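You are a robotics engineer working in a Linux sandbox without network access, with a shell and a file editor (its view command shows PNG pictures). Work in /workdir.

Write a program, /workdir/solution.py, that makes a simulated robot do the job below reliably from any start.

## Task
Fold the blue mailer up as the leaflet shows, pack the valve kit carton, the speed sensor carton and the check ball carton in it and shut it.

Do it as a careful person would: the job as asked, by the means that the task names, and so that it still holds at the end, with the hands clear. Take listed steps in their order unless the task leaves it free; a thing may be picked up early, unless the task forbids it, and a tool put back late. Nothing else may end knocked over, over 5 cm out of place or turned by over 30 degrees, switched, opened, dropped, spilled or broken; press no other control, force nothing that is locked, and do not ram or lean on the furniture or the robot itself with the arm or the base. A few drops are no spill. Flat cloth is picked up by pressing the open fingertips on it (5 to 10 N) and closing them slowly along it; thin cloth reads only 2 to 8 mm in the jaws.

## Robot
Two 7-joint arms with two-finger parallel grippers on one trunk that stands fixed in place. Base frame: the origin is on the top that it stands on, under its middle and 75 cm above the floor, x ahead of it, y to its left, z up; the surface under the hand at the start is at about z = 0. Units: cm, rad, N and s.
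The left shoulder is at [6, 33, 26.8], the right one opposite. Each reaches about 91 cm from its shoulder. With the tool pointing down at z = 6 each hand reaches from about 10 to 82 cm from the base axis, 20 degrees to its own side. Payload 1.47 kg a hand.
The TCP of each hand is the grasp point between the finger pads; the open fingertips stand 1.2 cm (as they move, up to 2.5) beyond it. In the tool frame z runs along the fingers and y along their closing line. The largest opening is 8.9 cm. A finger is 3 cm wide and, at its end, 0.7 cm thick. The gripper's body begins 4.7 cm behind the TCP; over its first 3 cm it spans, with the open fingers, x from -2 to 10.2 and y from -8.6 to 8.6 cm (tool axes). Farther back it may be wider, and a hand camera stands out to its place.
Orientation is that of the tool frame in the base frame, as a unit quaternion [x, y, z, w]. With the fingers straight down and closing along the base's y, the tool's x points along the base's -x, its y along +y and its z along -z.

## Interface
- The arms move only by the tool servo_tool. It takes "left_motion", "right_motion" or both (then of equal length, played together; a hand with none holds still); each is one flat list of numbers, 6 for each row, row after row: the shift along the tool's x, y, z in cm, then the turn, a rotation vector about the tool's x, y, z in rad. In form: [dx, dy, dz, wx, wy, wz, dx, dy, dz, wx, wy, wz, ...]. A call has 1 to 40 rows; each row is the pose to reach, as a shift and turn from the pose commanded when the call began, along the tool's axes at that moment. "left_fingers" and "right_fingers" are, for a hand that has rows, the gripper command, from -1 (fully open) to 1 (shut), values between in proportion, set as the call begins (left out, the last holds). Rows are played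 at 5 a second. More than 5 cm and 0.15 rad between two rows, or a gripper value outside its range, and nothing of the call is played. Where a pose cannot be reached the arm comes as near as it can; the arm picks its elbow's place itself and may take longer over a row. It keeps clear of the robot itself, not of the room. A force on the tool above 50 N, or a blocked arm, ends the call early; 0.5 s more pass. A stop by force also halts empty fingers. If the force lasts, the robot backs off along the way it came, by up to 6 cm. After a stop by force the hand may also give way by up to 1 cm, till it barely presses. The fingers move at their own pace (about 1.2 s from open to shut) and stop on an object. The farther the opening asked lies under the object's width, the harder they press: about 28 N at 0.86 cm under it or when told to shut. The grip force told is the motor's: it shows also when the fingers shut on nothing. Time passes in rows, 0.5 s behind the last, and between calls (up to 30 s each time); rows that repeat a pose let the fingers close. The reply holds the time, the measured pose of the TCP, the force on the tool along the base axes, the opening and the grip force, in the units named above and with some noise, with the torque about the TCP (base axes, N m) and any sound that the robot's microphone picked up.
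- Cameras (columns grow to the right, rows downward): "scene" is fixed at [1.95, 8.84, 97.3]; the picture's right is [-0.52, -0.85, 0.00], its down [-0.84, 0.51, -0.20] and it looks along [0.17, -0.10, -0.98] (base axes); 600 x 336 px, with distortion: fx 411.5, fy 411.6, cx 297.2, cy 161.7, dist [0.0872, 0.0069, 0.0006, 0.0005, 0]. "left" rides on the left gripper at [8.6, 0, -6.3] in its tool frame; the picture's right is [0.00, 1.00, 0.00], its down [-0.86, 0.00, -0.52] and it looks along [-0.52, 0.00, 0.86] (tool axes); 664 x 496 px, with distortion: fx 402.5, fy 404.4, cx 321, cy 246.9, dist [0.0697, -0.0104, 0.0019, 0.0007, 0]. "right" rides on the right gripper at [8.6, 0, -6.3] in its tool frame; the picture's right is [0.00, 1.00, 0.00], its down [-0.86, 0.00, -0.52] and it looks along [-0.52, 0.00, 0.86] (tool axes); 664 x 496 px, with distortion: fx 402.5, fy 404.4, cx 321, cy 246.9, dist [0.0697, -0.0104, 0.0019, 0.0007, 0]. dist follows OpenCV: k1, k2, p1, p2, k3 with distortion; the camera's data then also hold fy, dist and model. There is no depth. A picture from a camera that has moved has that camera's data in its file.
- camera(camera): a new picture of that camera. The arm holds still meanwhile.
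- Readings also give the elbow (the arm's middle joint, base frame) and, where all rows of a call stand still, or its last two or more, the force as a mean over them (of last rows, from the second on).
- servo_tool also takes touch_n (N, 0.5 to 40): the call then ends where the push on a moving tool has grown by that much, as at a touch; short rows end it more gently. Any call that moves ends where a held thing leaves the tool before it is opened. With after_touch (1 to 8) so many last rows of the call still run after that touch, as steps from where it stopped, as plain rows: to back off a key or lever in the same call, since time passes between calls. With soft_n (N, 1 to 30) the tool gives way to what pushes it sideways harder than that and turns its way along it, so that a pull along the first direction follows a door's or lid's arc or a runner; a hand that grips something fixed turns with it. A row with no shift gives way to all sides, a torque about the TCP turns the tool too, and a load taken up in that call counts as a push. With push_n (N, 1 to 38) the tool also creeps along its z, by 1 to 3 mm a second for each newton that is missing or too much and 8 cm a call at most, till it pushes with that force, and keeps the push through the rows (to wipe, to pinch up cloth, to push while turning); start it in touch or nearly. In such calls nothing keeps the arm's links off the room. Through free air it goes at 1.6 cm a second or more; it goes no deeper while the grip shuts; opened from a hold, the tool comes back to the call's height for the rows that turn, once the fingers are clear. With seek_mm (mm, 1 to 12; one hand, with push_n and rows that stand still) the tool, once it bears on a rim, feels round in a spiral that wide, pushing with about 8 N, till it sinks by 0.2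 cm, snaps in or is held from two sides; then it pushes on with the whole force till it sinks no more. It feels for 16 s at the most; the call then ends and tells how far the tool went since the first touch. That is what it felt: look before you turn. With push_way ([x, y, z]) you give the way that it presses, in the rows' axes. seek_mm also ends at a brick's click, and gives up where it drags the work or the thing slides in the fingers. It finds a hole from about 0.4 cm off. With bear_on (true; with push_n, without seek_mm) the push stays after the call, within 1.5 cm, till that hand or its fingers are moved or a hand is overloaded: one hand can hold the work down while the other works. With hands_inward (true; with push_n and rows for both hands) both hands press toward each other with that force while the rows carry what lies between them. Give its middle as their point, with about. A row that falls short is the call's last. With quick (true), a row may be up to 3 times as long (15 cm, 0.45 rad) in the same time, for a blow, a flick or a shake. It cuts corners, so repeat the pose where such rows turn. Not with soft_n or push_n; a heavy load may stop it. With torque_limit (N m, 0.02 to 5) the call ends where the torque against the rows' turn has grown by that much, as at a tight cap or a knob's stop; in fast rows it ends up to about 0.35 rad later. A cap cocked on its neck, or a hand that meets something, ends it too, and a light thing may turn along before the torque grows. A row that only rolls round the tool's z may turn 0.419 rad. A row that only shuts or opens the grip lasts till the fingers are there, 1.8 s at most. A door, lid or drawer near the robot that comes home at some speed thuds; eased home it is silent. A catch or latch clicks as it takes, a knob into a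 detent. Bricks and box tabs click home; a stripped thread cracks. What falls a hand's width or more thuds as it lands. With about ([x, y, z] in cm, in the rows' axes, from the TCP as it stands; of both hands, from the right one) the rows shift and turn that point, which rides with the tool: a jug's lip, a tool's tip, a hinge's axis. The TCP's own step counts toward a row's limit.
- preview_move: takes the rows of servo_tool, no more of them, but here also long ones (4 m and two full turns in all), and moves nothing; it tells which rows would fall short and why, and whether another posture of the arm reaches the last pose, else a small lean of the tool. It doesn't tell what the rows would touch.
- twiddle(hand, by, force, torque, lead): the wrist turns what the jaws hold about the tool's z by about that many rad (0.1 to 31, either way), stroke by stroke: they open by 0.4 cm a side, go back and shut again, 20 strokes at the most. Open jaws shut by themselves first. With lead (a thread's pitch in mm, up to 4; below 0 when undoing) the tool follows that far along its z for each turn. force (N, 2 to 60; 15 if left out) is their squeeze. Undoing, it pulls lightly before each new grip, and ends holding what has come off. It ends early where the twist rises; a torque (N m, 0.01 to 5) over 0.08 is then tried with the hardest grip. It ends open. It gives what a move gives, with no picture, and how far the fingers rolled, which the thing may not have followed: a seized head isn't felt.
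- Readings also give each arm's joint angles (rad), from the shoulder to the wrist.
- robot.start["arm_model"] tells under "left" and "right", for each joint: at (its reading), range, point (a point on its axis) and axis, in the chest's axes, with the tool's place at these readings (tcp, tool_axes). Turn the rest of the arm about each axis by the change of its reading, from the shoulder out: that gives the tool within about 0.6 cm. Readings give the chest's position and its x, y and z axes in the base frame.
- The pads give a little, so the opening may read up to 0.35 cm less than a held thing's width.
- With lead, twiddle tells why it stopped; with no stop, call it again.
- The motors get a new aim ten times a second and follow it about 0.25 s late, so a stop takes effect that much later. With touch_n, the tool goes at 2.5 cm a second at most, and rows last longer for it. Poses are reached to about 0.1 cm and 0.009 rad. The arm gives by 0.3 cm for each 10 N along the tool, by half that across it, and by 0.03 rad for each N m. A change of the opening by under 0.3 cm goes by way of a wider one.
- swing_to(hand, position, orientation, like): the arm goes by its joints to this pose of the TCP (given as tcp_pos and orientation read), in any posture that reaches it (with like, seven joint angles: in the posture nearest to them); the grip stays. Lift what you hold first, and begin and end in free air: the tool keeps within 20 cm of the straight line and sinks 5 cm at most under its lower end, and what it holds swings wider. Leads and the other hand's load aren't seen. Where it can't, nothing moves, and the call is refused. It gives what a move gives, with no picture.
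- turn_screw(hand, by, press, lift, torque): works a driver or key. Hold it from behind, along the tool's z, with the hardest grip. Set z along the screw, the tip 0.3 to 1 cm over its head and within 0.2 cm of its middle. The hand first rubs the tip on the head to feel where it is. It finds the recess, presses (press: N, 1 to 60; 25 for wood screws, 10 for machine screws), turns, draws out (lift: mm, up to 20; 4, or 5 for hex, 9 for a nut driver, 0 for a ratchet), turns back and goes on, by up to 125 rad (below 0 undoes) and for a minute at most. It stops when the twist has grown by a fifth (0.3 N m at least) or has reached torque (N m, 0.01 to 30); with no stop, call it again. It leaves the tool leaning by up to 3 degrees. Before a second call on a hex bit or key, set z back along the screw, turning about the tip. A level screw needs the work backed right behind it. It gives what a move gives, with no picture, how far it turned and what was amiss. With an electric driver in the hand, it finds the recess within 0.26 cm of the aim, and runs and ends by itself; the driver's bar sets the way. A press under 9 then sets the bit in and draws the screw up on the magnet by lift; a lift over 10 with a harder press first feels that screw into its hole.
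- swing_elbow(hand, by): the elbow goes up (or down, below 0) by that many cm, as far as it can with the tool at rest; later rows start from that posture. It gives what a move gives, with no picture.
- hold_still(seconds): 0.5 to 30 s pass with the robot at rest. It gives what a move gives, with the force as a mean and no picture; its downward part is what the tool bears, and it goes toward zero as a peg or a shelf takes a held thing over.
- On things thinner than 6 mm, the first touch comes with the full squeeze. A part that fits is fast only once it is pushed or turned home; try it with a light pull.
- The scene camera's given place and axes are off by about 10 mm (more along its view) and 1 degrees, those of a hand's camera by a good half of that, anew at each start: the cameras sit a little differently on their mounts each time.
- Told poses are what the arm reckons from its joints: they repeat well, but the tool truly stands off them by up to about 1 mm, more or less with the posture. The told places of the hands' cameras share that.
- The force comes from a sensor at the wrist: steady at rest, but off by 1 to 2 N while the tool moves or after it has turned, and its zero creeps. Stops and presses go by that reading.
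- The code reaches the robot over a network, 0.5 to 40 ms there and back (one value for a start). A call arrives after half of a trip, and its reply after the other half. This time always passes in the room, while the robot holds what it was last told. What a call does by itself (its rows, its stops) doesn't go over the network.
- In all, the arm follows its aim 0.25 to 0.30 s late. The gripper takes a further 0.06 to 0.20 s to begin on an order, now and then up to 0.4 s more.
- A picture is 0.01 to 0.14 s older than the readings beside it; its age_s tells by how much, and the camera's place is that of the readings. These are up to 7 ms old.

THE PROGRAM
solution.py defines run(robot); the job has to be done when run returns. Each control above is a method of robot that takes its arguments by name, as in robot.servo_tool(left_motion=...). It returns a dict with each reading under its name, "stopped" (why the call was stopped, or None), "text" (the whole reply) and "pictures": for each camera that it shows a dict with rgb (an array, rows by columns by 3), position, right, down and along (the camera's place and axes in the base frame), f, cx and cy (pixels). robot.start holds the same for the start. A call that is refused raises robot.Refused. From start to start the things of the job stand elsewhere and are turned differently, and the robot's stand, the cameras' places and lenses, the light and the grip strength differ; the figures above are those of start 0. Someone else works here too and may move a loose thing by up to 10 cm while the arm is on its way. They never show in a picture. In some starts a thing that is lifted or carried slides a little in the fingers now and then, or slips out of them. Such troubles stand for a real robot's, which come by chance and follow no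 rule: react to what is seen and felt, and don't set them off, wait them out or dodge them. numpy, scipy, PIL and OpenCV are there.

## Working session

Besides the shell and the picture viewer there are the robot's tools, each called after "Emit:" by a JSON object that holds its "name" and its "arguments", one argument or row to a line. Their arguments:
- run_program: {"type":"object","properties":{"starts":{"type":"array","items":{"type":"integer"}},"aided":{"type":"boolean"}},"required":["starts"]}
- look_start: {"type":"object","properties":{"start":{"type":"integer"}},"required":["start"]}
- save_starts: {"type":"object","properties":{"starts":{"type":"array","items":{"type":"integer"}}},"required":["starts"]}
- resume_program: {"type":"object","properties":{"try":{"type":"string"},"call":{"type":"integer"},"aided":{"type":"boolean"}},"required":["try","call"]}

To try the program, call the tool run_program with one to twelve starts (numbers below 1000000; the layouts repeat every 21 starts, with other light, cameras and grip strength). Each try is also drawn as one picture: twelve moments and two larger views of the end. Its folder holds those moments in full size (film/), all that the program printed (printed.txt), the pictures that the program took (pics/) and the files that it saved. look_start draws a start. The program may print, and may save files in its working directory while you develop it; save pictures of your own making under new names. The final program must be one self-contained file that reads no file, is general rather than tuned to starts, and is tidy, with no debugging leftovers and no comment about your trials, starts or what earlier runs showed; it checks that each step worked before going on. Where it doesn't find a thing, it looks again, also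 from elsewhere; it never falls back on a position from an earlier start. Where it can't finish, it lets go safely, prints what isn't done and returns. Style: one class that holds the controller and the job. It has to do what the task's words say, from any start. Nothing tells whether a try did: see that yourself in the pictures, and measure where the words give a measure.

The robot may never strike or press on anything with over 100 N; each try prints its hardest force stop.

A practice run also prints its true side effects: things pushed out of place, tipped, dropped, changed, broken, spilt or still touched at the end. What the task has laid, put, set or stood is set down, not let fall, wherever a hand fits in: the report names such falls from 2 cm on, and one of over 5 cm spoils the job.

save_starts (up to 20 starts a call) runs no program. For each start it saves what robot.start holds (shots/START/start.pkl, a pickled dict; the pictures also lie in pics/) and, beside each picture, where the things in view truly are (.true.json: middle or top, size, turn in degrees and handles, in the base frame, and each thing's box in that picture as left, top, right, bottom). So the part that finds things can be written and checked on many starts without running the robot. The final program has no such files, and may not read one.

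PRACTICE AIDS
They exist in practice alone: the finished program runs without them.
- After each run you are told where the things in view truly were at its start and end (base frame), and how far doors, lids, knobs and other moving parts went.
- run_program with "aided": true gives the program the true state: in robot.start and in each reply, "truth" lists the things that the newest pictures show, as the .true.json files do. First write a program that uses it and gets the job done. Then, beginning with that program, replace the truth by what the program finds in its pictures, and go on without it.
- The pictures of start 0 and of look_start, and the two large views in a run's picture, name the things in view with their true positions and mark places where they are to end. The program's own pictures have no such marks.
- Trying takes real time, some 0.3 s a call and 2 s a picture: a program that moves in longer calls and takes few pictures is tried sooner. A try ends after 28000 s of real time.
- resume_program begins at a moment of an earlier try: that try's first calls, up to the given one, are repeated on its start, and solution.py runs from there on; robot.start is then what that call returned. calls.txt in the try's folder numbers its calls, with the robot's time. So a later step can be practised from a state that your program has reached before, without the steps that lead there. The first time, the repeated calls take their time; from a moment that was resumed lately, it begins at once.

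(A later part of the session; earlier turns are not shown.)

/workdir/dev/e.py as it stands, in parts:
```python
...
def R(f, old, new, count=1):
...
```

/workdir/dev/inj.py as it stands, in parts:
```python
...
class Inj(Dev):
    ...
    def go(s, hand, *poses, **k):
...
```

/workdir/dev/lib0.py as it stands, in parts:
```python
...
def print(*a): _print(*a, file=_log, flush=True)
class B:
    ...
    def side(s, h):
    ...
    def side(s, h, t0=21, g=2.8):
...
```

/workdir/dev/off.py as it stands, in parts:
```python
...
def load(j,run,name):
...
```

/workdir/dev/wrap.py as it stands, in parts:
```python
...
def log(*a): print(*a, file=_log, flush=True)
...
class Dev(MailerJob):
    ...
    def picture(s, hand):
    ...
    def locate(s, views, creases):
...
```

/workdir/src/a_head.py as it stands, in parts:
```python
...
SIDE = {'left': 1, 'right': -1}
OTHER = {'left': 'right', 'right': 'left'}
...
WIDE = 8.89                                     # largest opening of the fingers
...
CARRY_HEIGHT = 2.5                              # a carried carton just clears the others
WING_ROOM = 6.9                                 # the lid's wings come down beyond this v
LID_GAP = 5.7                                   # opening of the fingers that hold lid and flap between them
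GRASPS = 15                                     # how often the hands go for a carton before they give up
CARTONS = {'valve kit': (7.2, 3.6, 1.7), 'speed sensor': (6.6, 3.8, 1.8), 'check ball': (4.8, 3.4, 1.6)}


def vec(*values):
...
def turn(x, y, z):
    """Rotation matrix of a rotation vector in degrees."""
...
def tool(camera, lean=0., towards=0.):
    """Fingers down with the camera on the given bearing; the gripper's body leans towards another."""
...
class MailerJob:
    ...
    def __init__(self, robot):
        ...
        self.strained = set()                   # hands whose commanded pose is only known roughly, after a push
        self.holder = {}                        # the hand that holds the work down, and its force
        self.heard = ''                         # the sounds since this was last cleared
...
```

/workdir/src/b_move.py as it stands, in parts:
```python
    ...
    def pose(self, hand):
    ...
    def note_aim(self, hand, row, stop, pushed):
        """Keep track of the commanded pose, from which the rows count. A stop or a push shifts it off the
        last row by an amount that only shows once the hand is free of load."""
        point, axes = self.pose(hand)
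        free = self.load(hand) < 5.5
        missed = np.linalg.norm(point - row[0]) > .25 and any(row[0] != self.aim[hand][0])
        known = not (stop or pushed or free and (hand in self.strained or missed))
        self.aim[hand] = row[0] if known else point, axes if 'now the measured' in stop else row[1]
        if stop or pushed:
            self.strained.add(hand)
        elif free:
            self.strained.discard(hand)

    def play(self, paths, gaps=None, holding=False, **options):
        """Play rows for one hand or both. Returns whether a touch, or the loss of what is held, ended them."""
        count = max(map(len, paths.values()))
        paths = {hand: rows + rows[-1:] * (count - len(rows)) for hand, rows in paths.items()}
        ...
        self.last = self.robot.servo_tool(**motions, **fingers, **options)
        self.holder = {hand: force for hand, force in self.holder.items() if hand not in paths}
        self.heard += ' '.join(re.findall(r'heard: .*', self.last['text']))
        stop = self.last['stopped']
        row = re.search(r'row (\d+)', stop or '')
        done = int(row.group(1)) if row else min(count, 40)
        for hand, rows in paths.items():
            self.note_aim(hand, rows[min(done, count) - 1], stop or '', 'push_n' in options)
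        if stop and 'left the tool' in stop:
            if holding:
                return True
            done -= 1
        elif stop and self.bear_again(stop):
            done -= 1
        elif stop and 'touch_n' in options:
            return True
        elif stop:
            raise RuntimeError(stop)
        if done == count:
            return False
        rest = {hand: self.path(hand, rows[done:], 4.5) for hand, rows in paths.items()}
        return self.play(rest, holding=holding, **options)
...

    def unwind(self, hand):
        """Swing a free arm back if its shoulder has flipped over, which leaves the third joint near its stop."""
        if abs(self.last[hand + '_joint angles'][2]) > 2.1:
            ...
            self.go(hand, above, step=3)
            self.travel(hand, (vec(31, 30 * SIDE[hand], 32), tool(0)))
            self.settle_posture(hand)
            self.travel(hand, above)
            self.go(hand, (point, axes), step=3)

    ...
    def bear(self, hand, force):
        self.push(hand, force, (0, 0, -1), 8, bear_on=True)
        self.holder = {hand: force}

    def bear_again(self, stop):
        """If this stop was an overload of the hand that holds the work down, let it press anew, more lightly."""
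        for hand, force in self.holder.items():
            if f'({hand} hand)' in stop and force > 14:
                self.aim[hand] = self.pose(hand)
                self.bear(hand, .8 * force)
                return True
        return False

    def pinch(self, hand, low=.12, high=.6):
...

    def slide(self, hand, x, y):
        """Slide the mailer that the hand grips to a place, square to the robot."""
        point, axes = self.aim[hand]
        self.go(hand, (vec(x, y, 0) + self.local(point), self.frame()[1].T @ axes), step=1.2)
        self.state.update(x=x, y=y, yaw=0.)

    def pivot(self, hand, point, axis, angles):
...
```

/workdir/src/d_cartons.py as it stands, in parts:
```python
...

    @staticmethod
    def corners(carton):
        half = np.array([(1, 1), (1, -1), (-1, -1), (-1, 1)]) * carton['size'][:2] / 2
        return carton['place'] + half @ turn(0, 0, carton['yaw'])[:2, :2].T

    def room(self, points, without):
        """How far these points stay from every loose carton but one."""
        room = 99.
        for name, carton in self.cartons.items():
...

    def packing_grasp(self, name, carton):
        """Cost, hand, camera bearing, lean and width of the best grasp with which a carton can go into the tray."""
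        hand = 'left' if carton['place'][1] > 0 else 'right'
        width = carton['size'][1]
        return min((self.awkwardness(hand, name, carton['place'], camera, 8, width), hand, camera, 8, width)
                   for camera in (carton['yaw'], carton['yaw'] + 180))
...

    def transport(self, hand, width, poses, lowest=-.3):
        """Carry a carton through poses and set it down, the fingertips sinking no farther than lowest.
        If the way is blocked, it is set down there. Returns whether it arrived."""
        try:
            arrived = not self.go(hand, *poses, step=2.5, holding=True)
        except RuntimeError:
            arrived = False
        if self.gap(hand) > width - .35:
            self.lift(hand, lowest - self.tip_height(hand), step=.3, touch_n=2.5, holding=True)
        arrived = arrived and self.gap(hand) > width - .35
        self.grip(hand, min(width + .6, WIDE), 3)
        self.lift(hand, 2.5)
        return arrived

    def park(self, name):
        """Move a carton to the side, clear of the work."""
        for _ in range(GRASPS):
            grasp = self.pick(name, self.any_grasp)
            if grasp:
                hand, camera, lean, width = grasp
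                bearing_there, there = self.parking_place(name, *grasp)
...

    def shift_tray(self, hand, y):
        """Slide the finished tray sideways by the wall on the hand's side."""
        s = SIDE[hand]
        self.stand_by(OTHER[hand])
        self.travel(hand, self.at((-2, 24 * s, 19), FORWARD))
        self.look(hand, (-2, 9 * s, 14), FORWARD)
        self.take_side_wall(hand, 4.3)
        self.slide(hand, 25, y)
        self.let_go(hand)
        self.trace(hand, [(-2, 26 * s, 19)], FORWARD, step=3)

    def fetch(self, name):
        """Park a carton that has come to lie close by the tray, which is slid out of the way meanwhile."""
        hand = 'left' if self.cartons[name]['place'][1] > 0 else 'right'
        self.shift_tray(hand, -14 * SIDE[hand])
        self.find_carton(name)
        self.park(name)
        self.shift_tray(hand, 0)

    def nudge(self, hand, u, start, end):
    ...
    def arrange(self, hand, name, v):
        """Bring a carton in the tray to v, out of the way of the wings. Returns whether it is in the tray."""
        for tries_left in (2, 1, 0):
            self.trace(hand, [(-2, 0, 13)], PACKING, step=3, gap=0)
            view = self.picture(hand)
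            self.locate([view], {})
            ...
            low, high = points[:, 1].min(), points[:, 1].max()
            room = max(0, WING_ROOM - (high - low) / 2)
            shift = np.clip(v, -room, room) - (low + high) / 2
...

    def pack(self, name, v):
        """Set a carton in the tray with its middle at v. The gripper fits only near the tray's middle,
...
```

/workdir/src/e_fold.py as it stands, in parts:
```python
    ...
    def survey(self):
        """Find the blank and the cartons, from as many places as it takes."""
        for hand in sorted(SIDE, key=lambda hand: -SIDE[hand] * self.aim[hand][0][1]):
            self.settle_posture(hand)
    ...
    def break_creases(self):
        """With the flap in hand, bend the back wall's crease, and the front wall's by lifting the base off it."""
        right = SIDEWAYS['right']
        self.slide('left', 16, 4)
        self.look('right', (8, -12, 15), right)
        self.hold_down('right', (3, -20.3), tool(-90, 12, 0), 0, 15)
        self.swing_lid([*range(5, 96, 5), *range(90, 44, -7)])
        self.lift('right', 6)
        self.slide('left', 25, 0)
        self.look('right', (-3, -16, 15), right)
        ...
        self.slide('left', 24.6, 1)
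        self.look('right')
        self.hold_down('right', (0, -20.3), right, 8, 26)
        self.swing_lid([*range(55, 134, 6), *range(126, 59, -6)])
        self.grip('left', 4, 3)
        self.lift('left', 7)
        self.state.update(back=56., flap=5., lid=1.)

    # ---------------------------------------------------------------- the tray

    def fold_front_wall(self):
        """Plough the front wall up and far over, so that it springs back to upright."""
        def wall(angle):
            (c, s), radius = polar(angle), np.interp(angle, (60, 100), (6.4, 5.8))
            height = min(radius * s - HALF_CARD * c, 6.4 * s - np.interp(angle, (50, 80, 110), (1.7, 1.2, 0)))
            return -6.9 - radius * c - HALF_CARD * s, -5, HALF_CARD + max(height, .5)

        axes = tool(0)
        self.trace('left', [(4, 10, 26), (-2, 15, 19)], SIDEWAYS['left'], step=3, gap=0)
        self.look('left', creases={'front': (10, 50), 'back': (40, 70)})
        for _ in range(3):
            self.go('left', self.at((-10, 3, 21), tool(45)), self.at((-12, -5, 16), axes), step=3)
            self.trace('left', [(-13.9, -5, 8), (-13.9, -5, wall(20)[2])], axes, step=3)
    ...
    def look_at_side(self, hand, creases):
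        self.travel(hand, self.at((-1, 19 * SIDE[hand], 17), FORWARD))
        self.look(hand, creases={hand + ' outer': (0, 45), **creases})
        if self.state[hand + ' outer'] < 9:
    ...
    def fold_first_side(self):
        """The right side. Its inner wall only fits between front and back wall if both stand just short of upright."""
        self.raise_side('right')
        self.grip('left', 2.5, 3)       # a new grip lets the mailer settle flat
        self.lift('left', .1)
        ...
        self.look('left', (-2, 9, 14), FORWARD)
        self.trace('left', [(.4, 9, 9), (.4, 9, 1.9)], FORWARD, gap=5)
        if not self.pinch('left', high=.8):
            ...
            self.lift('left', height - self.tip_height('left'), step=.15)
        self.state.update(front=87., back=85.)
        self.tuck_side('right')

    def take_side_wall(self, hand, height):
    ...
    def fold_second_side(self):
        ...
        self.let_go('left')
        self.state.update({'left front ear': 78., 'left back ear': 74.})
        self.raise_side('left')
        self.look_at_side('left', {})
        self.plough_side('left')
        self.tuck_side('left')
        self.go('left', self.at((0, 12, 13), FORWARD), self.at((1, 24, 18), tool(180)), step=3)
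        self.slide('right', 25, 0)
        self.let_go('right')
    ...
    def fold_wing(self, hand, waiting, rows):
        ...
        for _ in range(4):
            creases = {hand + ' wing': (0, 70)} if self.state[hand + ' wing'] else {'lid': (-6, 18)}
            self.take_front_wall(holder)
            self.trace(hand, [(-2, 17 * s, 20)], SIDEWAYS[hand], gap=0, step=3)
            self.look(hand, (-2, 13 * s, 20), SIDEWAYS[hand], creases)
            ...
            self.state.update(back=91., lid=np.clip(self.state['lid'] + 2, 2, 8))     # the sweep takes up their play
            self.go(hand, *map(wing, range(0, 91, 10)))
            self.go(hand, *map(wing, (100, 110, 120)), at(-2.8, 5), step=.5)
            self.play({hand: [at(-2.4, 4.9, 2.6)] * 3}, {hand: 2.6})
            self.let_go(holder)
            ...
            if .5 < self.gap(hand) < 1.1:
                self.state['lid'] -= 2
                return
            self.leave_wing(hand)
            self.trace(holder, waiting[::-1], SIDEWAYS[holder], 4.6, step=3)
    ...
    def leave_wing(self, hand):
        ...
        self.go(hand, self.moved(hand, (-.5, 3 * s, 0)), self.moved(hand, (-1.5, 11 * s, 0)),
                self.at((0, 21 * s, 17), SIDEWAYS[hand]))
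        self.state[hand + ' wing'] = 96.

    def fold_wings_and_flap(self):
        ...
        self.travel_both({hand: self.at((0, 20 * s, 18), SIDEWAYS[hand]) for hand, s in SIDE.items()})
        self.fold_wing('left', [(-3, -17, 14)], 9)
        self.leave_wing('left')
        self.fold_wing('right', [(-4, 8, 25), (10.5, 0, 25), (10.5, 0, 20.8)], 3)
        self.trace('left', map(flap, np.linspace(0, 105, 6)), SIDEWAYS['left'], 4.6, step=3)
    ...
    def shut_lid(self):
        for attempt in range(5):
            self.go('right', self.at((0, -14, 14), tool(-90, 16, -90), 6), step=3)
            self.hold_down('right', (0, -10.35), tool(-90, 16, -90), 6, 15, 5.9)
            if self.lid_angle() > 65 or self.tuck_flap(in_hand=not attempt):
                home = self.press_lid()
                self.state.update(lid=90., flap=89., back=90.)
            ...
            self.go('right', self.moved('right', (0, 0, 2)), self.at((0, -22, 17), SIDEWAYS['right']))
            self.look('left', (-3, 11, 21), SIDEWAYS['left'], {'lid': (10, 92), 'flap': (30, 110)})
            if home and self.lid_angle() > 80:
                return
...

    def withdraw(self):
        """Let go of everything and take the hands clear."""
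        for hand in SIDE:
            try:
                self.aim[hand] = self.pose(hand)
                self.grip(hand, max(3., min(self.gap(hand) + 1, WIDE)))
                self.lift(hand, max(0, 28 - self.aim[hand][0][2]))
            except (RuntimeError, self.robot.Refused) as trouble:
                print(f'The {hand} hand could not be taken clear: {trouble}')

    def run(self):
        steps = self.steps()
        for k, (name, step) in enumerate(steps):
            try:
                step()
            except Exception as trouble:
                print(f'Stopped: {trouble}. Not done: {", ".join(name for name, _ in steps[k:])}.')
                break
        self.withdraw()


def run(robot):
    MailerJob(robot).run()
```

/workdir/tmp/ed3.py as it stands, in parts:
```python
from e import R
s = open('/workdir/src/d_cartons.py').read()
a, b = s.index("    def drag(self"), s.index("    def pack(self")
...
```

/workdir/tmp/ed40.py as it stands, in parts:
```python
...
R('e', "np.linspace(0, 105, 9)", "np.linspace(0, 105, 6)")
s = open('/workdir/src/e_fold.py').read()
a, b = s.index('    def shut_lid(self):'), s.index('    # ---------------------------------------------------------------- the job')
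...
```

```bash
cd /workdir && cat $(ls -d runs/*_start103 | tail -1)/log.txt | sed -E 's/<[^ ]*//; s/\. +/ /g; s/ +/ /g; s/stopped in row ([0-9]+) \((left|right) hand\): /STOP\1 /' | cut -c1-125
```

```text
===== 3 break the creases call 0 t 168.8 20:40:16
 1 slide:337 l [30.37 3.22 1.37] F [-1 0 1.] g 0.29 
 2 look:586 r [ 8.07 -12 15.9 ] F [0 1 1.] g 8.0 J[ 0.1 -0.7 0.8 2.6 0.5 1.1 2.1] 
* 3 locate OK [200 0] [16.1 4.01 -0.03] err [0.06 0.09] flap 89/89
 4 trace:305 r [ 2.95 -20.27 1.38] F [0 0 0.] g 0.0 
 5 lift:253 r [ 2.99 -20.23 0.4 ] F [-0 0 1.] g 0.0 STOP9 TOUCH was asked; the commanded pose now lies on the row's line, as 
 6 push:250 r [ 2.99 -20.27 0.3 ] F [-4 -3 15.] g 0.0 
 7 swing_lid:1068 l [16.68 4.12 13.9 ] F [-0 1 0.] g 0.32 
 holder r [ 19.67 -16.12 2.66] F [-0.4 -2.8 13.3] g 0.0 21.2 [ 0.14 -0.35 0.77 2.98 0.67 0.68 1.86]
 8 lift:253 r [ 2.93 -20.24 5.82] F [-0 -0 0.] g 0.0 ERR 0.5/0 J[ 0.19 -0.64 0.66 2.94 0.62 1 1.88] 
 9 slide:337 l [25.62 0.17 13.86] F [-0 -0 -0.] g 0.29 
 10 look:586 r [ -2.94 -16.04 15.05] F [-0 1 -0.] g 0.0 J[ 0.2 -1 0.6 2.8 0.5 1.2 1.9] 
* 11 locate OK [128 0] [25.08 0.01 -0.24] err [ 0.06 -0 ] back 47/46?, lid 2/2?, flap 40/41?
 12 trace:305 r [-8.36 -5.96 1.59] F [-1 0 0.] g 0.0 
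 13 lift:253 r [-8.3 -5.97 0.33] F [ 0 -0 1.] g 0.0 STOP10 TOUCH was asked; the commanded pose now lies on the row's line, as
 14 push:250 r [-8.28 -5.95 0.29] F [-2 -5 16.] g 0.0 
 15 swing_lid:1068 l [10.28 4.19 22.35] F [-0 1 -1.] g 0.29 
 holder r [16.9 -5.77 2.73] F [ 0.9 -3.2 14.4] g 0.0 21.9 [-0 -0.33 1.36 2.84 0.75 0.49 2.24]
 16 lift:253 r [-8.27 -6.01 7.88] F [0 0 0.] g 0.0 ERR 0.4/0 J[ 0.27 -0.68 0.99 2.79 0.74 0.91 2.21] 
 17 swing_lid:1068 l [16.74 4.18 13.87] F [ 0 -0 0.] g 0.29 
 18 look:586 r [ -3.18 -15.98 14.98] F [ 0 0 -0.] g 0.0 J[ 0.2 -1 0.5 2.9 0.5 1.2 2 ] 
* 19 locate OK [133 0] [25.09 0.02 -0.36] err [ 0.06 -0.09] front 25, back 47/46?, lid 2/2?, flap 40/42?
 20 slide:337 l [16.23 5.27 13.77] F [ 0 -0 0.] g 0.29 
* 21 locate OK [125 0] [24.57 1.07 -0.21] err [ 0.05 -0.04] front 25, back 47/46?, lid 2/2?, flap 40/42?
 22 trace:305 r [ -0.09 -20.3 1.4 ] F [0 0 0.] g 7.95 
 23 lift:253 r [ -0.09 -20.27 0.31] F [-0 -0 1.] g 7.95 STOP10 TOUCH was asked; the commanded pose now lies on the row's line
 24 push:250 r [ 0.04 -20.29 0.2 ] F [-4 -7 27.] g 8.55 
 25 swing_lid:1068 l [13.89 4.27 15.92] F [0 1 2.] g 0.32 
 holder r [ 24.55 -19.17 1.53] F [-3.8 -7.1 27 ] g 8.55 15.9 [ 0.14 -0.29 0.68 3.06 0.55 0.37 1.85]
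 26 grip:245 l [13.92 4.14 15.93] F [0 0 0.] g 4.0 
 holder r [ 24.56 -19.17 1.53] F [-4 -7.2 26.9] g 8.55 15.8 [ 0.14 -0.29 0.68 3.06 0.55 0.37 1.85]
 27 lift:253 l [13.92 4.26 22.95] F [-0 0 -0.] g 4.0 
 holder r [ 24.55 -19.17 1.53] F [-3.8 -7.1 27 ] g 8.55 15.7 [ 0.14 -0.29 0.68 3.06 0.55 0.37 1.85]
===== 4 fold the front wall call 27 t 225.3 20:41:44
 28 trace:305 l [-1.92 15.1 18.89] F [0 0 0.] g 0.0 
 holder r [ 24.55 -19.14 1.54] F [-3.7 -6.7 26.9] g 8.55 15.5 [ 0.14 -0.29 0.68 3.06 0.55 0.37 1.85]
* 29 locate OK [152 5] [24.56 1.31 0.04] err [0.06 0.16] front 24, back 58?, lid -0?, flap 5?
 30 fold_front_wall:1111 l [-12.02 -4.93 16.11] F [0 0 0.] g 0.0 
 holder r [ 24.55 -19.14 1.54] F [-4 -6 26.8] g 8.55 14.9 [ 0.14 -0.29 0.68 3.06 0.55 0.37 1.85]
 31 trace:305 l [-13.91 -5.01 0.73] F [ 0 -0 0.] g 0.0 
 holder r [ 24.55 -19.13 1.54] F [-4.2 -5.8 26.6] g 8.55 15.1 [ 0.14 -0.29 0.68 3.06 0.55 0.37 1.85]
 32 trace:305 l [-3 -5.03 4.5 ] F [-2 1 2.] g 0.0 
 holder r [ 24.63 -19 1.53] F [-3.9 -2.5 25 ] g 8.53 14.5 [ 0.14 -0.28 0.69 3.05 0.56 0.36 1.86]
 33 trace:305 l [-1.74 -5.11 3.2 ] F [-4 3 8.] g 0.0 STOP22 TOUCH was asked; the commanded pose now lies on the row's line, a
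 holder r [ 24.63 -18.99 1.53] F [-4 -2.6 25.1] g 8.53 14.3 [ 0.14 -0.28 0.69 3.05 0.56 0.36 1.86]
 34 fold_front_wall:1115 l [-2.28 -5.02 4.63] F [-1 -1 1.] g 0.0 
 holder r [ 24.63 -18.99 1.52] F [-3.7 -2.6 25 ] g 8.53 14.4 [ 0.14 -0.28 0.69 3.05 0.56 0.36 1.86]
 35 trace:305 l [-8.98 -4.94 11.96] F [ 0 -0 -0.] g 0.0 
 holder r [ 24.63 -18.99 1.52] F [-3.7 -2.5 25 ] g 8.53 14.7 [ 0.14 -0.28 0.69 3.05 0.56 0.36 1.86]
 36 fold_front_wall:1118 l [-6.94 4.1 18.88] F [ 0 -0 -0.] g 0.0 
 holder r [ 24.63 -18.98 1.52] F [-3.7 -2.6 24.8] g 8.53 14.0 [ 0.14 -0.28 0.69 3.05 0.56 0.36 1.86]
 37 look:586 l [-2.01 15.06 18.82] F [ 0 0 -0.] g 0.0 J[-0 -1.1 0.6 2.7 0.6 1.4 1.8] 
 holder r [ 24.63 -18.98 1.52] F [-4.1 -2.4 24.8] g 8.53 14.2 [ 0.14 -0.28 0.69 3.05 0.56 0.36 1.86]
* 38 locate OK [131 27] [25.18 1.33 -1.51] err [0.01 0.08] front 83/82, back 57?, lid 1?, flap 5?, Lfe -10/-10, Rfe -17/-10?
===== 5 fold the back wall call 38 t 249.7 20:42:22
 39 trace:305 l [20.33 -5.1 16.46] F [ 0 -0 0.] g 0.0 
 holder r [ 24.63 -18.97 1.52] F [-3.8 -2.2 24.6] g 8.53 14.3 [ 0.14 -0.28 0.69 3.05 0.56 0.36 1.86]
 40 fold_back_wall:1134 l [ 2.09 -5.08 4.26] F [ 3 -1 1.] g 0.0 
 holder r [ 24.62 -18.97 1.49] F [-3.7 -2.9 25.6] g 8.55 15.2 [ 0.14 -0.28 0.69 3.06 0.56 0.35 1.86]
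 41 fold_back_wall:1136 l [ 1.34 -5.19 3.05] F [0 2 8.] g 0.0 STOP26 TOUCH was asked; the commanded pose now lies on the row'
 holder r [ 24.62 -18.96 1.48] F [-3.6 -2.6 25.6] g 8.55 15.0 [ 0.14 -0.28 0.69 3.06 0.56 0.35 1.86]
 42 fold_back_wall:1137 l [ 1.79 -5.17 4.4 ] F [1 1 1.] g 0.0 
 holder r [ 24.62 -18.96 1.48] F [-3.5 -2.6 25.7] g 8.55 14.6 [ 0.14 -0.28 0.69 3.06 0.56 0.35 1.86]
 43 fold_back_wall:1138 l [ 1.84 14.23 25.74] F [-0 -0 0.] g 0.0 ERR 0.4/1 J[-0.2 -0.93 0.6 2.47 0.48 1.5 1.7 ] 
 holder r [ 24.62 -18.95 1.48] F [-3.8 -2.7 25.5] g 8.55 15.1 [ 0.14 -0.28 0.69 3.06 0.56 0.35 1.86]
 44 look:586 l [-0.94 16.91 19 ] F [-0 0 0.] g 0.0 J[-0.1 -1.1 0.6 2.7 0.5 1.4 1.7] 
 holder r [ 24.61 -18.97 1.48] F [-3.6 -2.8 25.7] g 8.55 14.7 [ 0.14 -0.28 0.69 3.06 0.56 0.35 1.86]
* 45 locate OK [146 8] [25.18 1.33 -1.37] err [0.05 0.14] front 82, back 83?, lid 2/1?, flap 5/4, Lfe -10/-10, Lbe -11/-11, R
 46 lift:253 r [ -0.32 -20.5 1.63] F [-0 0 0.] g 7.95 STOP3 the held thing left the tool; the commanded pose is now the measu
 47 lift:253 r [ -0.22 -20.62 10.94] F [ 0 -0 0.] g 7.95 
```

```bash
cd /workdir && cat > tmp/mv.py <<'E'
import json,glob,numpy as np,re
# unexplained moves of the mailer / cartons between consecutive pictures during packing and at the start
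for d in sorted(glob.glob('runs/0[789]*_start*')):
    try: L=open(d+'/log.txt').read()
    except: continue
    st={int(a):int(b) for a,b in re.findall(r'===== (\d+) .* call (\d+)',L)}
    prev=None; out=[]
    for f in sorted(glob.glob(d+'/t[0-9]*.json')):
        n=int(f[-8:-5]); t=json.load(open(f))['truth'] or []
        m=[x for x in t if x['name']=='blue mailer']
        if not m: continue
        c=np.array([*m[0]['centre'][:2],m[0]['yaw']]); k=max([a for a,b in st.items() if b<n] or [0])
        if prev is not None and k>=10 and np.linalg.norm((c-prev)[:2])>1.5: out.append((k,n,tuple(np.round(c-prev,1).tolist())))
        prev=c
    if out and '087' not in d: print(d[5:],out)
E
python3 tmp/mv.py
```

```text
071_start57 [(11, 304, (-9.1, 2.0, -42.0)), (11, 318, (-0.8, 8.3, -25.0))]
073_start54 [(13, 120, (-0.1, -14.2, 0.0))]
074_start67 [(12, 325, (-0.1, 14.0, 0.0)), (12, 349, (-0.1, -13.9, 0.0))]
083_start85 [(11, 314, (0.0, 13.9, 0.0)), (11, 338, (0.0, -14.0, 0.0))]
089_start109 [(11, 308, (0.4, 10.7, 0.0)), (11, 322, (-0.5, 3.3, 0.0)), (11, 364, (0.0, -14.2, -2.0))]
```

```bash
cd /workdir && cat dev/e.py && cat > tmp/ed45.py <<'E'
from e import R
R('a', """GRASPS = 15                                     # how often the hands go for a carton before they give up
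""", """GRASPS = 15                                     # how often the hands go for a carton before they give up
ATTEMPTS = 3                                    # how often a step is begun before the job is given up
""")
R('a', "# the hand that holds the work down, and its force", "# the hand that holds the work down, with its height and force")
R('b', '''        """Keep track of the commanded pose, from which the rows count. A stop or a push shifts it off the
        last row by an amount that only shows once the hand is free of load."""
        point, axes = self.pose(hand)
        free = self.load(hand) < 5.5
        missed = np.linalg.norm(point - row[0]) > .25 and any(row[0] != self.aim[hand][0])
        known = not (stop or pushed or free and (hand in self.strained or missed))
        self.aim[hand] = row[0] if known else point, axes if 'now the measured' in stop else row[1]
''', '''        """Keep track of the commanded pose, from which the rows count. A stop or a push shifts it off the
        last row by an amount that only shows once the hand is free of load."""
        point, axes = self.pose(hand)
        free, moved = self.load(hand) < 5.5, any(row[0] != self.aim[hand][0])
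        missed = moved and np.linalg.norm(point - row[0]) > .25
        known = not (stop or pushed or free and (hand in self.strained or missed))
        twist = Rotation.from_matrix(row[1].T @ axes).as_rotvec(degrees=True)
        share = 1 if 'now the measured' in stop or free and np.linalg.norm(twist) > 3 else .3 if free and moved else 0
        self.aim[hand] = row[0] if known else point, row[1] @ turn(*share * twist)
''')
R('b', '''        """Play rows for one hand or both. Returns whether a touch, or the loss of what is held, ended them."""
''', '''        """Play rows for one hand or both, going on past any that is just out of reach.
        Returns whether a touch, or the loss of what is held, ended them."""
''')
R('b', '''        self.holder = {hand: force for hand, force in self.holder.items() if hand not in paths}
        self.heard += ' '.join(re.findall(r'heard: .*', self.last['text']))
        stop = self.last['stopped']
        row = re.search(r'row (\\d+)', stop or '')
        done = int(row.group(1)) if row else min(count, 40)
        for hand, rows in paths.items():
            self.note_aim(hand, rows[min(done, count) - 1], stop or '', 'push_n' in options)
        if stop and 'left the tool' in stop:
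            if holding:
                return True
            done -= 1
        elif stop and self.bear_again(stop):
            done -= 1
        elif stop and 'touch_n' in options:
            return True
        elif stop:
            raise RuntimeError(stop)
        if done == count:
            return False
''', '''        self.holder = {hand: hold for hand, hold in self.holder.items() if hand not in paths}
        self.heard += ' '.join(re.findall(r'heard: .*', self.last['text']))
        stop, short = self.last['stopped'] or '', ' '.join(re.findall(r'out of reach.*', self.last['text']))
        row = re.search(r'row (\\d+)', stop or short)
        done = min(count, int(row.group(1)) if row else 40)
        for hand, rows in paths.items():
            self.note_aim(hand, rows[done - 1], stop, 'push_n' in options)
        lost = 'left the tool' in stop
        if self.bear_again(stop) or lost and not holding:
            done -= 1
        elif lost or stop and 'touch_n' in options:
            return True
        elif stop:
            raise RuntimeError(stop)
        if done == count:
            if short and any(np.linalg.norm(self.pose(hand)[0] - rows[-1][0]) > 1.5 for hand, rows in paths.items()):
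                raise RuntimeError(short)
            return False
''')
R('b', '''    def unwind(self, hand):
''', '''    def swing_home(self, hand):
        self.travel(hand, (vec(31, 30 * SIDE[hand], 32), tool(0)))
        self.settle_posture(hand)

    def outermost_first(self):
        return sorted(SIDE, key=lambda hand: -SIDE[hand] * self.aim[hand][0][1])

    def unwind(self, hand):
''')
R('b', '''            self.travel(hand, (vec(31, 30 * SIDE[hand], 32), tool(0)))
            self.settle_posture(hand)
            self.travel(hand, above)
''', '''            self.swing_home(hand)
            self.travel(hand, above)
''')
R('b', '''        self.push(hand, force, (0, 0, -1), 8, bear_on=True)
        self.holder = {hand: force}

    def bear_again(self, stop):
        """If this stop was an overload of the hand that holds the work down, let it press anew, more lightly."""
        for hand, force in self.holder.items():
            if f'({hand} hand)' in stop and force > 14:
                self.aim[hand] = self.pose(hand)
                self.bear(hand, .8 * force)
                return True
        return False
''', '''        height = self.pose(hand)[0][2]
        self.push(hand, force, (0, 0, -1), 8, bear_on=True)
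        self.holder = {hand: (height, force)}

    def bear_again(self, stop):
        """If this stop came from the hand that holds the work down, ease it and let it press anew, more lightly."""
        for hand, (height, force) in self.holder.items():
            if f'({hand} hand)' in stop and force > 14:
                self.aim[hand] = self.pose(hand)
                self.lift(hand, height - self.aim[hand][0][2])
                self.bear(hand, .8 * force)
                return True
        return False
''')
R('b', '''    def slide(self, hand, x, y):
        """Slide the mailer that the hand grips to a place, square to the robot."""
        point, axes = self.aim[hand]
        self.go(hand, (vec(x, y, 0) + self.local(point), self.frame()[1].T @ axes), step=1.2)
        self.state.update(x=x, y=y, yaw=0.)
''', '''    def slide(self, hand, x, y, yaw=0.):
        """Slide the mailer that the hand grips to a place."""
        point, axes = self.aim[hand]
        there = vec(x, y, 0) + turn(0, 0, yaw) @ self.local(point), turn(0, 0, yaw - self.state['yaw']) @ axes
        halfway = (point + there[0]) / 2, turn(0, 0, (yaw - self.state['yaw']) / 2) @ axes
        self.go(hand, halfway, there, step=1.2)
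        self.state.update(x=x, y=y, yaw=yaw)
''')

# ---- cartons
R('d', '''    def packing_grasp(self, name, carton):
        """Cost, hand, camera bearing, lean and width of the best grasp with which a carton can go into the tray."""
        hand = 'left' if carton['place'][1] > 0 else 'right'
        width = carton['size'][1]
''', '''    @staticmethod
    def hand_for(carton):
        return 'left' if carton['place'][1] > 0 else 'right'

    def packing_grasp(self, name, carton):
        """Cost, hand, camera bearing, lean and width of the best grasp with which a carton can go into the tray."""
        hand, width = self.hand_for(carton), carton['size'][1]
''')
R('d', '''        hand = 'left' if carton['place'][1] > 0 else 'right'
        options = []
''', '''        hand, options = self.hand_for(carton), []
''')
R('d', '''    def transport(self, hand, width, poses, lowest=-.3):
        """Carry a carton through poses and set it down, the fingertips sinking no farther than lowest.
        If the way is blocked, it is set down there. Returns whether it arrived."""
        try:
            arrived = not self.go(hand, *poses, step=2.5, holding=True)
        except RuntimeError:
            arrived = False
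        if self.gap(hand) > width - .35:
            self.lift(hand, lowest - self.tip_height(hand), step=.3, touch_n=2.5, holding=True)
        arrived = arrived and self.gap(hand) > width - .35
        self.grip(hand, min(width + .6, WIDE), 3)
        self.lift(hand, 2.5)
        return arrived
''', '''    def transport(self, hand, width, poses, lowest=-.3):
        """Carry a carton through poses and set it down, the fingertips sinking no farther than lowest. If the way
        is blocked it is set down there, and if it comes down on a wall it is taken back. Returns whether it arrived."""
        def held():
            return self.gap(hand) > width - .35

        try:
            arrived = not self.go(hand, *poses, step=2.5, holding=True)
        except RuntimeError:
            arrived = False
        if held():
            self.lift(hand, lowest - self.tip_height(hand), step=.3, touch_n=2.5, holding=True)
        if held() and self.tip_height(hand) > 5 and len(poses) > 1:
            self.transport(hand, width, poses[-2::-1])
            raise RuntimeError('the carton came down on a wall')
        arrived = arrived and held()
        self.grip(hand, min(width + .6, WIDE), 3)
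        self.lift(hand, 2.5)
        return arrived
''')
R('d', '''    def shift_tray(self, hand, y):
        """Slide the finished tray sideways by the wall on the hand's side."""
        s = SIDE[hand]
        self.stand_by(OTHER[hand])
        self.travel(hand, self.at((-2, 24 * s, 19), FORWARD))
        self.look(hand, (-2, 9 * s, 14), FORWARD)
        self.take_side_wall(hand, 4.3)
        self.slide(hand, 25, y)
        self.let_go(hand)
        self.trace(hand, [(-2, 26 * s, 19)], FORWARD, step=3)

    def fetch(self, name):
        """Park a carton that has come to lie close by the tray, which is slid out of the way meanwhile."""
        hand = 'left' if self.cartons[name]['place'][1] > 0 else 'right'
        self.shift_tray(hand, -14 * SIDE[hand])
        self.find_carton(name)
        self.park(name)
        self.shift_tray(hand, 0)
''', '''    def approach_tray(self, hand):
        self.stand_by(OTHER[hand])
        self.travel(hand, self.at((-2, 24 * SIDE[hand], 19), FORWARD))
        self.look(hand, (-2, 9 * SIDE[hand], 14), FORWARD)

    def shift_tray(self, hand, y):
        """Slide the finished tray sideways by the wall on the hand's side."""
        self.approach_tray(hand)
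        self.take_side_wall(hand, 4.3)
        self.slide(hand, 25, y)
        self.let_go(hand)
        self.trace(hand, [(-2, 26 * SIDE[hand], 19)], FORWARD, step=3)

    def fetch(self, name):
        """Slide the tray away from a carton that has come to lie close by, and park that."""
        hand = self.hand_for(self.cartons[name])
        self.shift_tray(hand, -14 * SIDE[hand])
        self.find_carton(name)
        self.park(name)
''')
s = open('/workdir/src/d_cartons.py').read()
i = s.index('    def pack(self, name, v):')
s = s[:i] + '''    def put_in(self, name, v):
        """Carry a carton into the tray, as near to v as the gripper fits. It counts as packed if it got that far."""
        if abs(self.cartons[name]['place'][1]) < 26:
            self.fetch(name)
        elif self.packing_grasp(name, self.cartons[name])[0] > 4:
            self.park(name)
        if abs(self.state['y']) > 3:
            self.shift_tray('left' if self.state['y'] < 0 else 'right', 0)
        grasp = self.pick(name, self.packing_grasp)
        if not grasp:
            return
        hand, _, _, width = grasp
        s, v = SIDE[hand], np.clip(v, -2.5, 2.5)
        raised = self.moved(hand, (0, 0, CARRY_HEIGHT))
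        way = self.arc(hand, raised, self.at((1.5, 22 * s, 3), tool(180), width))
        way += [self.at(point, PACKING, width)
                for point in ((.4, 15 * s, 2.8), (.4, 13.5 * s, OVER_WALL), (.4, v, OVER_WALL), (.4, v, 4.5))]
        # Between the other two cartons there is room only for the fingers' thin ends.
        self.transport(hand, width, [raised, *way], 1.45 if len(self.packed) == 2 else -.3)
        x, y, _ = self.aim[hand][0]
        if s * y < 20:
            self.packed.append(name)
            self.cartons[name]['place'] = vec(x, 14 * s)    # where to look if it is not in the tray after all
        self.lift(hand, max(0, 11 - self.tip_height(hand)), step=3)
        if name not in self.packed:
            self.find_carton(name)

    def pack(self, name, v):
        """Set a carton in the tray, push it the rest of the way to v and see that it is there."""
        if name in self.packed:
            self.approach_tray(self.hand_for(self.cartons[name]))
        for _ in range(GRASPS):
            if name not in self.packed:
                self.put_in(name, v)
            if name in self.packed:
                hand = self.hand_for(self.cartons[name])
                s = SIDE[hand]
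                if not self.arrange(hand, name, v):
                    self.packed.remove(name)
                self.go(hand, self.at((-2, 14 * s, 14), PACKING), self.at((1.5, 22 * s, 17), tool(180)), step=3)
            if name in self.packed:
                return
        raise RuntimeError(f'the {name} carton could not be packed')

'''
open('/workdir/src/d_cartons.py', 'w').write(s)
R('a', '''WING_ROOM''', '''OVER_WALL = 9.3                                 # it clears the tray's wall even if it has slid in the fingers
WING_ROOM''')

# ---- folding
R('e', "for hand in sorted(SIDE, key=lambda hand: -SIDE[hand] * self.aim[hand][0][1]):", "for hand in self.outermost_first():")
R('e', '''        right = SIDEWAYS['right']
        self.slide('left', 16, 4)
        self.look('right', (8, -12, 15), right)
        self.hold_down('right', (3, -20.3), tool(-90, 12, 0), 0, 15)
        self.swing_lid([*range(5, 96, 5), *range(90, 44, -7)])
        self.lift('right', 6)
''', '''        def bend_back_wall(angles):
            self.hold_down('right', (3, -20.3), tool(-90, 12, 0), 0, 15)
            self.swing_lid(angles)
            self.lift('right', 6)

        if self.gap('left') > 1:
            raise RuntimeError('the flap is no longer in hand')
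        right = SIDEWAYS['right']
        self.slide('left', 16, 4)
        self.look('right', (8, -12, 15), right)
        bend_back_wall([*range(5, 96, 5), *range(90, 44, -7)])
''')
R('e', '''        self.look('right')
        self.hold_down('right', (0, -20.3), right, 8, 26)
        self.swing_lid([*range(55, 134, 6), *range(126, 59, -6)])
        self.grip('left', 4, 3)
        self.lift('left', 7)
        self.state.update(back=56., flap=5., lid=1.)

    # ---------------------------------------------------------------- the tray
''', '''        self.look('right')
        bend_back_wall([*range(55, 134, 6), *range(126, 59, -6)])
        self.slide('left', 23.6, 2, 12)     # turned, so that the right arm need not fold up to hold it
        self.hold_side_panel()
        self.grip('left', 4, 3)
        self.lift('left', 7)
        self.state.update(back=56., flap=5., lid=1.)

    # ---------------------------------------------------------------- the tray

    def hold_side_panel(self):
        """Hold the blank down with the right hand's fingers far apart, so that it cannot turn."""
        if not self.holder:
            self.look('right', (-3, -16, 15), SIDEWAYS['right'])
            self.hold_down('right', (0, -20.3), SIDEWAYS['right'], 8, 26)
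''')
R('e', '''        axes = tool(0)
        self.trace('left', [(4, 10, 26), (-2, 15, 19)], SIDEWAYS['left'], step=3, gap=0)
        self.look('left', creases={'front': (10, 50), 'back': (40, 70)})
''', '''        axes = tool(0)
        self.hold_side_panel()
        self.trace('left', [(4, 10, 26), (-2, 15, 19)], SIDEWAYS['left'], step=3, gap=0)
        self.look('left', creases={'front': (10, 90), 'back': (40, 70)})
''')
R('e', '''        for tries_left in (2, 1, 0):
            self.trace('left', [(3, 10, 25), (20.3, -5, 25), (20.3, -5, 16.5)], tool(90, 5, 0), step=3)
''', '''        self.hold_side_panel()
        for tries_left in (2, 1, 0):
            self.trace('left', [(3, 10, 25), (20.3, -5, 25), (20.3, -5, 16.5)], tool(90, 5, 0), step=3, gap=0)
''')
R('e', "self.look(hand, creases={hand + ' outer': (0, 45), **creases})", "self.look(hand, creases={hand + ' outer': (0, 60), **creases})")
R('e', '''        self.raise_side('right')
        self.grip('left', 2.5, 3) ''', '''        if self.gap('left') > 1:
            self.take_front_wall('left')
        self.raise_side('right')
        self.grip('left', 2.5, 3) ''')
R('e', "[(.4, 9, 9), (.4, 9, 1.9)]", "[(.05, 9, 9), (.05, 9, 1.9)]")
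R('e', '''        self.state.update(front=87., back=85.)
        self.tuck_side('right')
''', '''        self.state.update({'front': 87., 'back': 85., 'left front ear': 88., 'left back ear': 88.})
        self.locate([self.picture(hand) for hand in SIDE], {'front': (70, 92), 'back': (70, 92)})
        if min(self.state['front'], self.state['back']) < 79:
            self.state['right outer'] = 35.
            raise RuntimeError('front and back wall did not both come upright')
        self.tuck_side('right')
''')
R('e', '''        self.state.update({'left front ear': 78., 'left back ear': 74.})
        self.raise_side('left')
        self.look_at_side('left', {})
        self.plough_side('left')
        self.tuck_side('left')
        self.go('left', self.at((0, 12, 13), FORWARD), self.at((1, 24, 18), tool(180)), step=3)
''', '''        if 'left inner' not in self.locked:
            self.state.update({'left front ear': 78., 'left back ear': 74.})
            self.raise_side('left')
            self.look_at_side('left', {})
            self.plough_side('left')
            self.tuck_side('left')
        self.go('left', self.at((0, 12, 13), FORWARD), self.at((1, 24, 18), tool(180)), step=3)
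''')
R('e', '''            creases = {hand + ' wing': (0, 70)} if self.state[hand + ' wing'] else {'lid': (-6, 18)}
            self.take_front_wall(holder)
''', '''            creases = {hand + ' wing': (0, 100)} if self.state[hand + ' wing'] else {'lid': (-6, 18)}
            self.take_front_wall(holder)
            self.slide(holder, 25, 0)
''')
R('e', '''            self.go(hand, *map(wing, range(0, 91, 10)))
''', '''            self.go(hand, *map(wing, range(0, 91, 10)))
            self.state[hand + ' wing'] = 50.
''')
R('e', '''                self.state['lid'] -= 2
                return
''', '''                self.state.update({hand + ' wing': 96., 'lid': self.state['lid'] - 2})
                return
''')
R('e', '''                self.at((0, 21 * s, 17), SIDEWAYS[hand]))
        self.state[hand + ' wing'] = 96.
''', '''                self.at((0, 21 * s, 17), SIDEWAYS[hand]))
''')
R('e', '''        self.fold_wing('left', [(-3, -17, 14)], 9)
        self.leave_wing('left')
''', '''        if self.state['left wing'] < 85:
            self.fold_wing('left', [(-3, -17, 14)], 9)
            self.leave_wing('left')
''')
R('e', '''        for attempt in range(5):
            self.go('right', self.at((0, -14, 14), tool(-90, 16, -90), 6), step=3)
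            self.hold_down('right', (0, -10.35), tool(-90, 16, -90), 6, 15, 5.9)
            if self.lid_angle() > 65 or self.tuck_flap(in_hand=not attempt):
''', '''        def look_at_lid():
            self.look('left', (-3, 11, 21), SIDEWAYS['left'], {'lid': (0, 92), 'flap': (30, 110)})

        if self.tip_height('left') > 18:
            look_at_lid()
        for _ in range(5):
            self.go('right', self.at((0, -14, 14), tool(-90, 16, -90), 6), step=3)
            self.hold_down('right', (0, -10.35), tool(-90, 16, -90), 6, 15, 5.9)
            if self.lid_angle() > 65 or self.tuck_flap(in_hand=self.tip_height('left') < 18):
''')
R('e', '''            self.look('left', (-3, 11, 21), SIDEWAYS['left'], {'lid': (10, 92), 'flap': (30, 110)})
            if home''', '''            look_at_lid()
            if home''')
s = open('/workdir/src/e_fold.py').read()
i = s.index('    def withdraw(self):')
s = s[:i] + '''    def withdraw(self):
        """Let go of everything and take the hands clear, first back along their fingers and then up."""
        self.holder = {}
        for hand in ('right', 'left'):
            self.aim[hand] = point, axes = self.pose(hand)
            if self.gap(hand) < 7.5:
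                self.grip(hand, max(3., self.gap(hand) + 1))
            back = point - 9 * axes[:, 2] * (point[2] < 20)
            self.go(hand, (back, axes), (vec(*back[:2], max(back[2], 28)), axes))

    def regroup(self, poses):
        """After a setback, set the arms right, look the mailer over and bring the hands back above these poses."""
        self.withdraw()
        for hand in self.outermost_first():
            self.swing_home(hand)
            self.stand_by(hand)
        self.locate([self.picture(hand) for hand in SIDE], {})
        for hand, (point, axes) in poses.items():
            self.travel(hand, (vec(*point[:2], 28), axes))

    def attempt(self, name, step):
        """Do a step, beginning it anew after a setback. Returns whether it is done."""
        poses = dict(self.aim)
        for setbacks in range(ATTEMPTS):
            try:
                if setbacks:
                    self.regroup(poses)
                step()
                return True
            except Exception as trouble:
                print(f'Setback in the step "{name}": {trouble}')
        return False

    def run(self):
        steps = self.steps()
        while steps and self.attempt(*steps[0]):
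            steps.pop(0)
        if steps:
            print(f'Not done: {", ".join(name for name, _ in steps)}.')
        for _ in range(ATTEMPTS):
            try:
                return self.withdraw()
            except (RuntimeError, self.robot.Refused) as trouble:
                print(f'The hands are not clear yet: {trouble}')


def run(robot):
    MailerJob(robot).run()
'''
open('/workdir/src/e_fold.py', 'w').write(s)
E
PYTHONPATH=dev python3 tmp/ed45.py && dev/b && tail -c 300 bak/088/d_cartons.py 2>/dev/null | cat -A | tail -3; awk 'length>120{print FILENAME": "FNR}' src/*.py; cat dev/inj.py
```

```text
"""edit helper: from e import R; R('file', old, new)"""
import glob
def R(f, old, new, count=1):
    p = glob.glob('/workdir/src/%s*.py' % f)[0] if len(f) == 1 else '/workdir/' + f
    s = open(p).read(); assert s.count(old) == count, (f, s.count(old), old[:70]); open(p, 'w').write(s.replace(old, new))
            self.cartons[name]['place'] = vec(place[0], 14 * s)$
        raise RuntimeError(f'the {name} carton could not be packed')$
$
import os
def ticket():
    for k in range(100):
        try: os.mkdir('/workdir/tmp/ticket/%d' % k); return k
        except FileExistsError: pass
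DROPS = {0: {'valve kit': 12.5}, 1: {'valve kit': 9}, 2: {'valve kit': 6}, 3: {'valve kit': 3, 'check ball': 17}, 4: {'speed sensor': 13.5}, 5: {'speed sensor': 8},
         6: {'speed sensor': 4}, 7: {'check ball': 10}, 8: {'check ball': 5}, 9: {'valve kit': 21, 'speed sensor': 15.2}, 10: {'check ball': 0.2}, 11: {}}
class Inj(Dev):
    peek = ()
    def pack(s, name, v):
        s.now = name
        r = Dev.pack(s, name, v); s.now = None; return r
    now = None
    def transport(s, hand, width, poses, lowest=-.3):
        v = s.drops.get(s.now)
        if v is None or _sys._getframe(1).f_code.co_name != 'pack': return Dev.transport(s, hand, width, poses, lowest)
        del s.drops[s.now]
        rows = s.path(hand, poses, .5)
        k = next((k for k, r in enumerate(rows) if SIDE[hand] * s.local(r[0] + r[1] @ fingertip(width))[1] < v), len(rows) - 8)
        s.go(hand, *rows[k % 5:k + 1:5], step=3, holding=True)
        log('INJECT drop', s.now, v)
        s.grip(hand, width + .7, 3); s.grip(hand, width - .6, 3)
        s.grip(hand, min(width + .6, WIDE), 3); s.lift(hand, 2.5)
        s.robot.camera(camera=hand); t = s.robot.T.get(s.now); log('INJECT now', s.now in s.robot.fresh and (s.local(vec(*t['centre'])), t.get('size'), t['yaw']))
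        return False
    def go(s, hand, *poses, **k):
        f = _sys._getframe(1)
        while f.f_code.co_name in ('trace', 'by', 'lift'): f = f.f_back
        n = f.f_code.co_name
        if s.k == 11 and k.get('touch_n') == 33 and n not in s.done:
            s.done.add(n); log('INJECT skip overfold', n); poses = poses[:1]
        if s.k in (10, 11) and n == 'fold_wing' and len(poses) in (10, 4) and hand == ('left', 'right')[s.k - 10] and (n, len(poses)) not in s.done:
            s.done.add((n, len(poses))); log('INJECT wing miss')
            if len(poses) == 10: poses = poses[:5]
            else: s.by(hand, 0, 5 * SIDE[hand], 0); s.by(hand, -5, 0, 0); poses = poses[-1:]
        return Dev.go(s, hand, *poses, **k)
def run(robot):
    j = Inj(robot); j.k = ticket() % 12; j.drops = dict(DROPS[j.k]); j.done = set(); log('TICKET', j.k, j.drops)
    j.run(); log('end', j.last['t'], _time.strftime('%T'))
```

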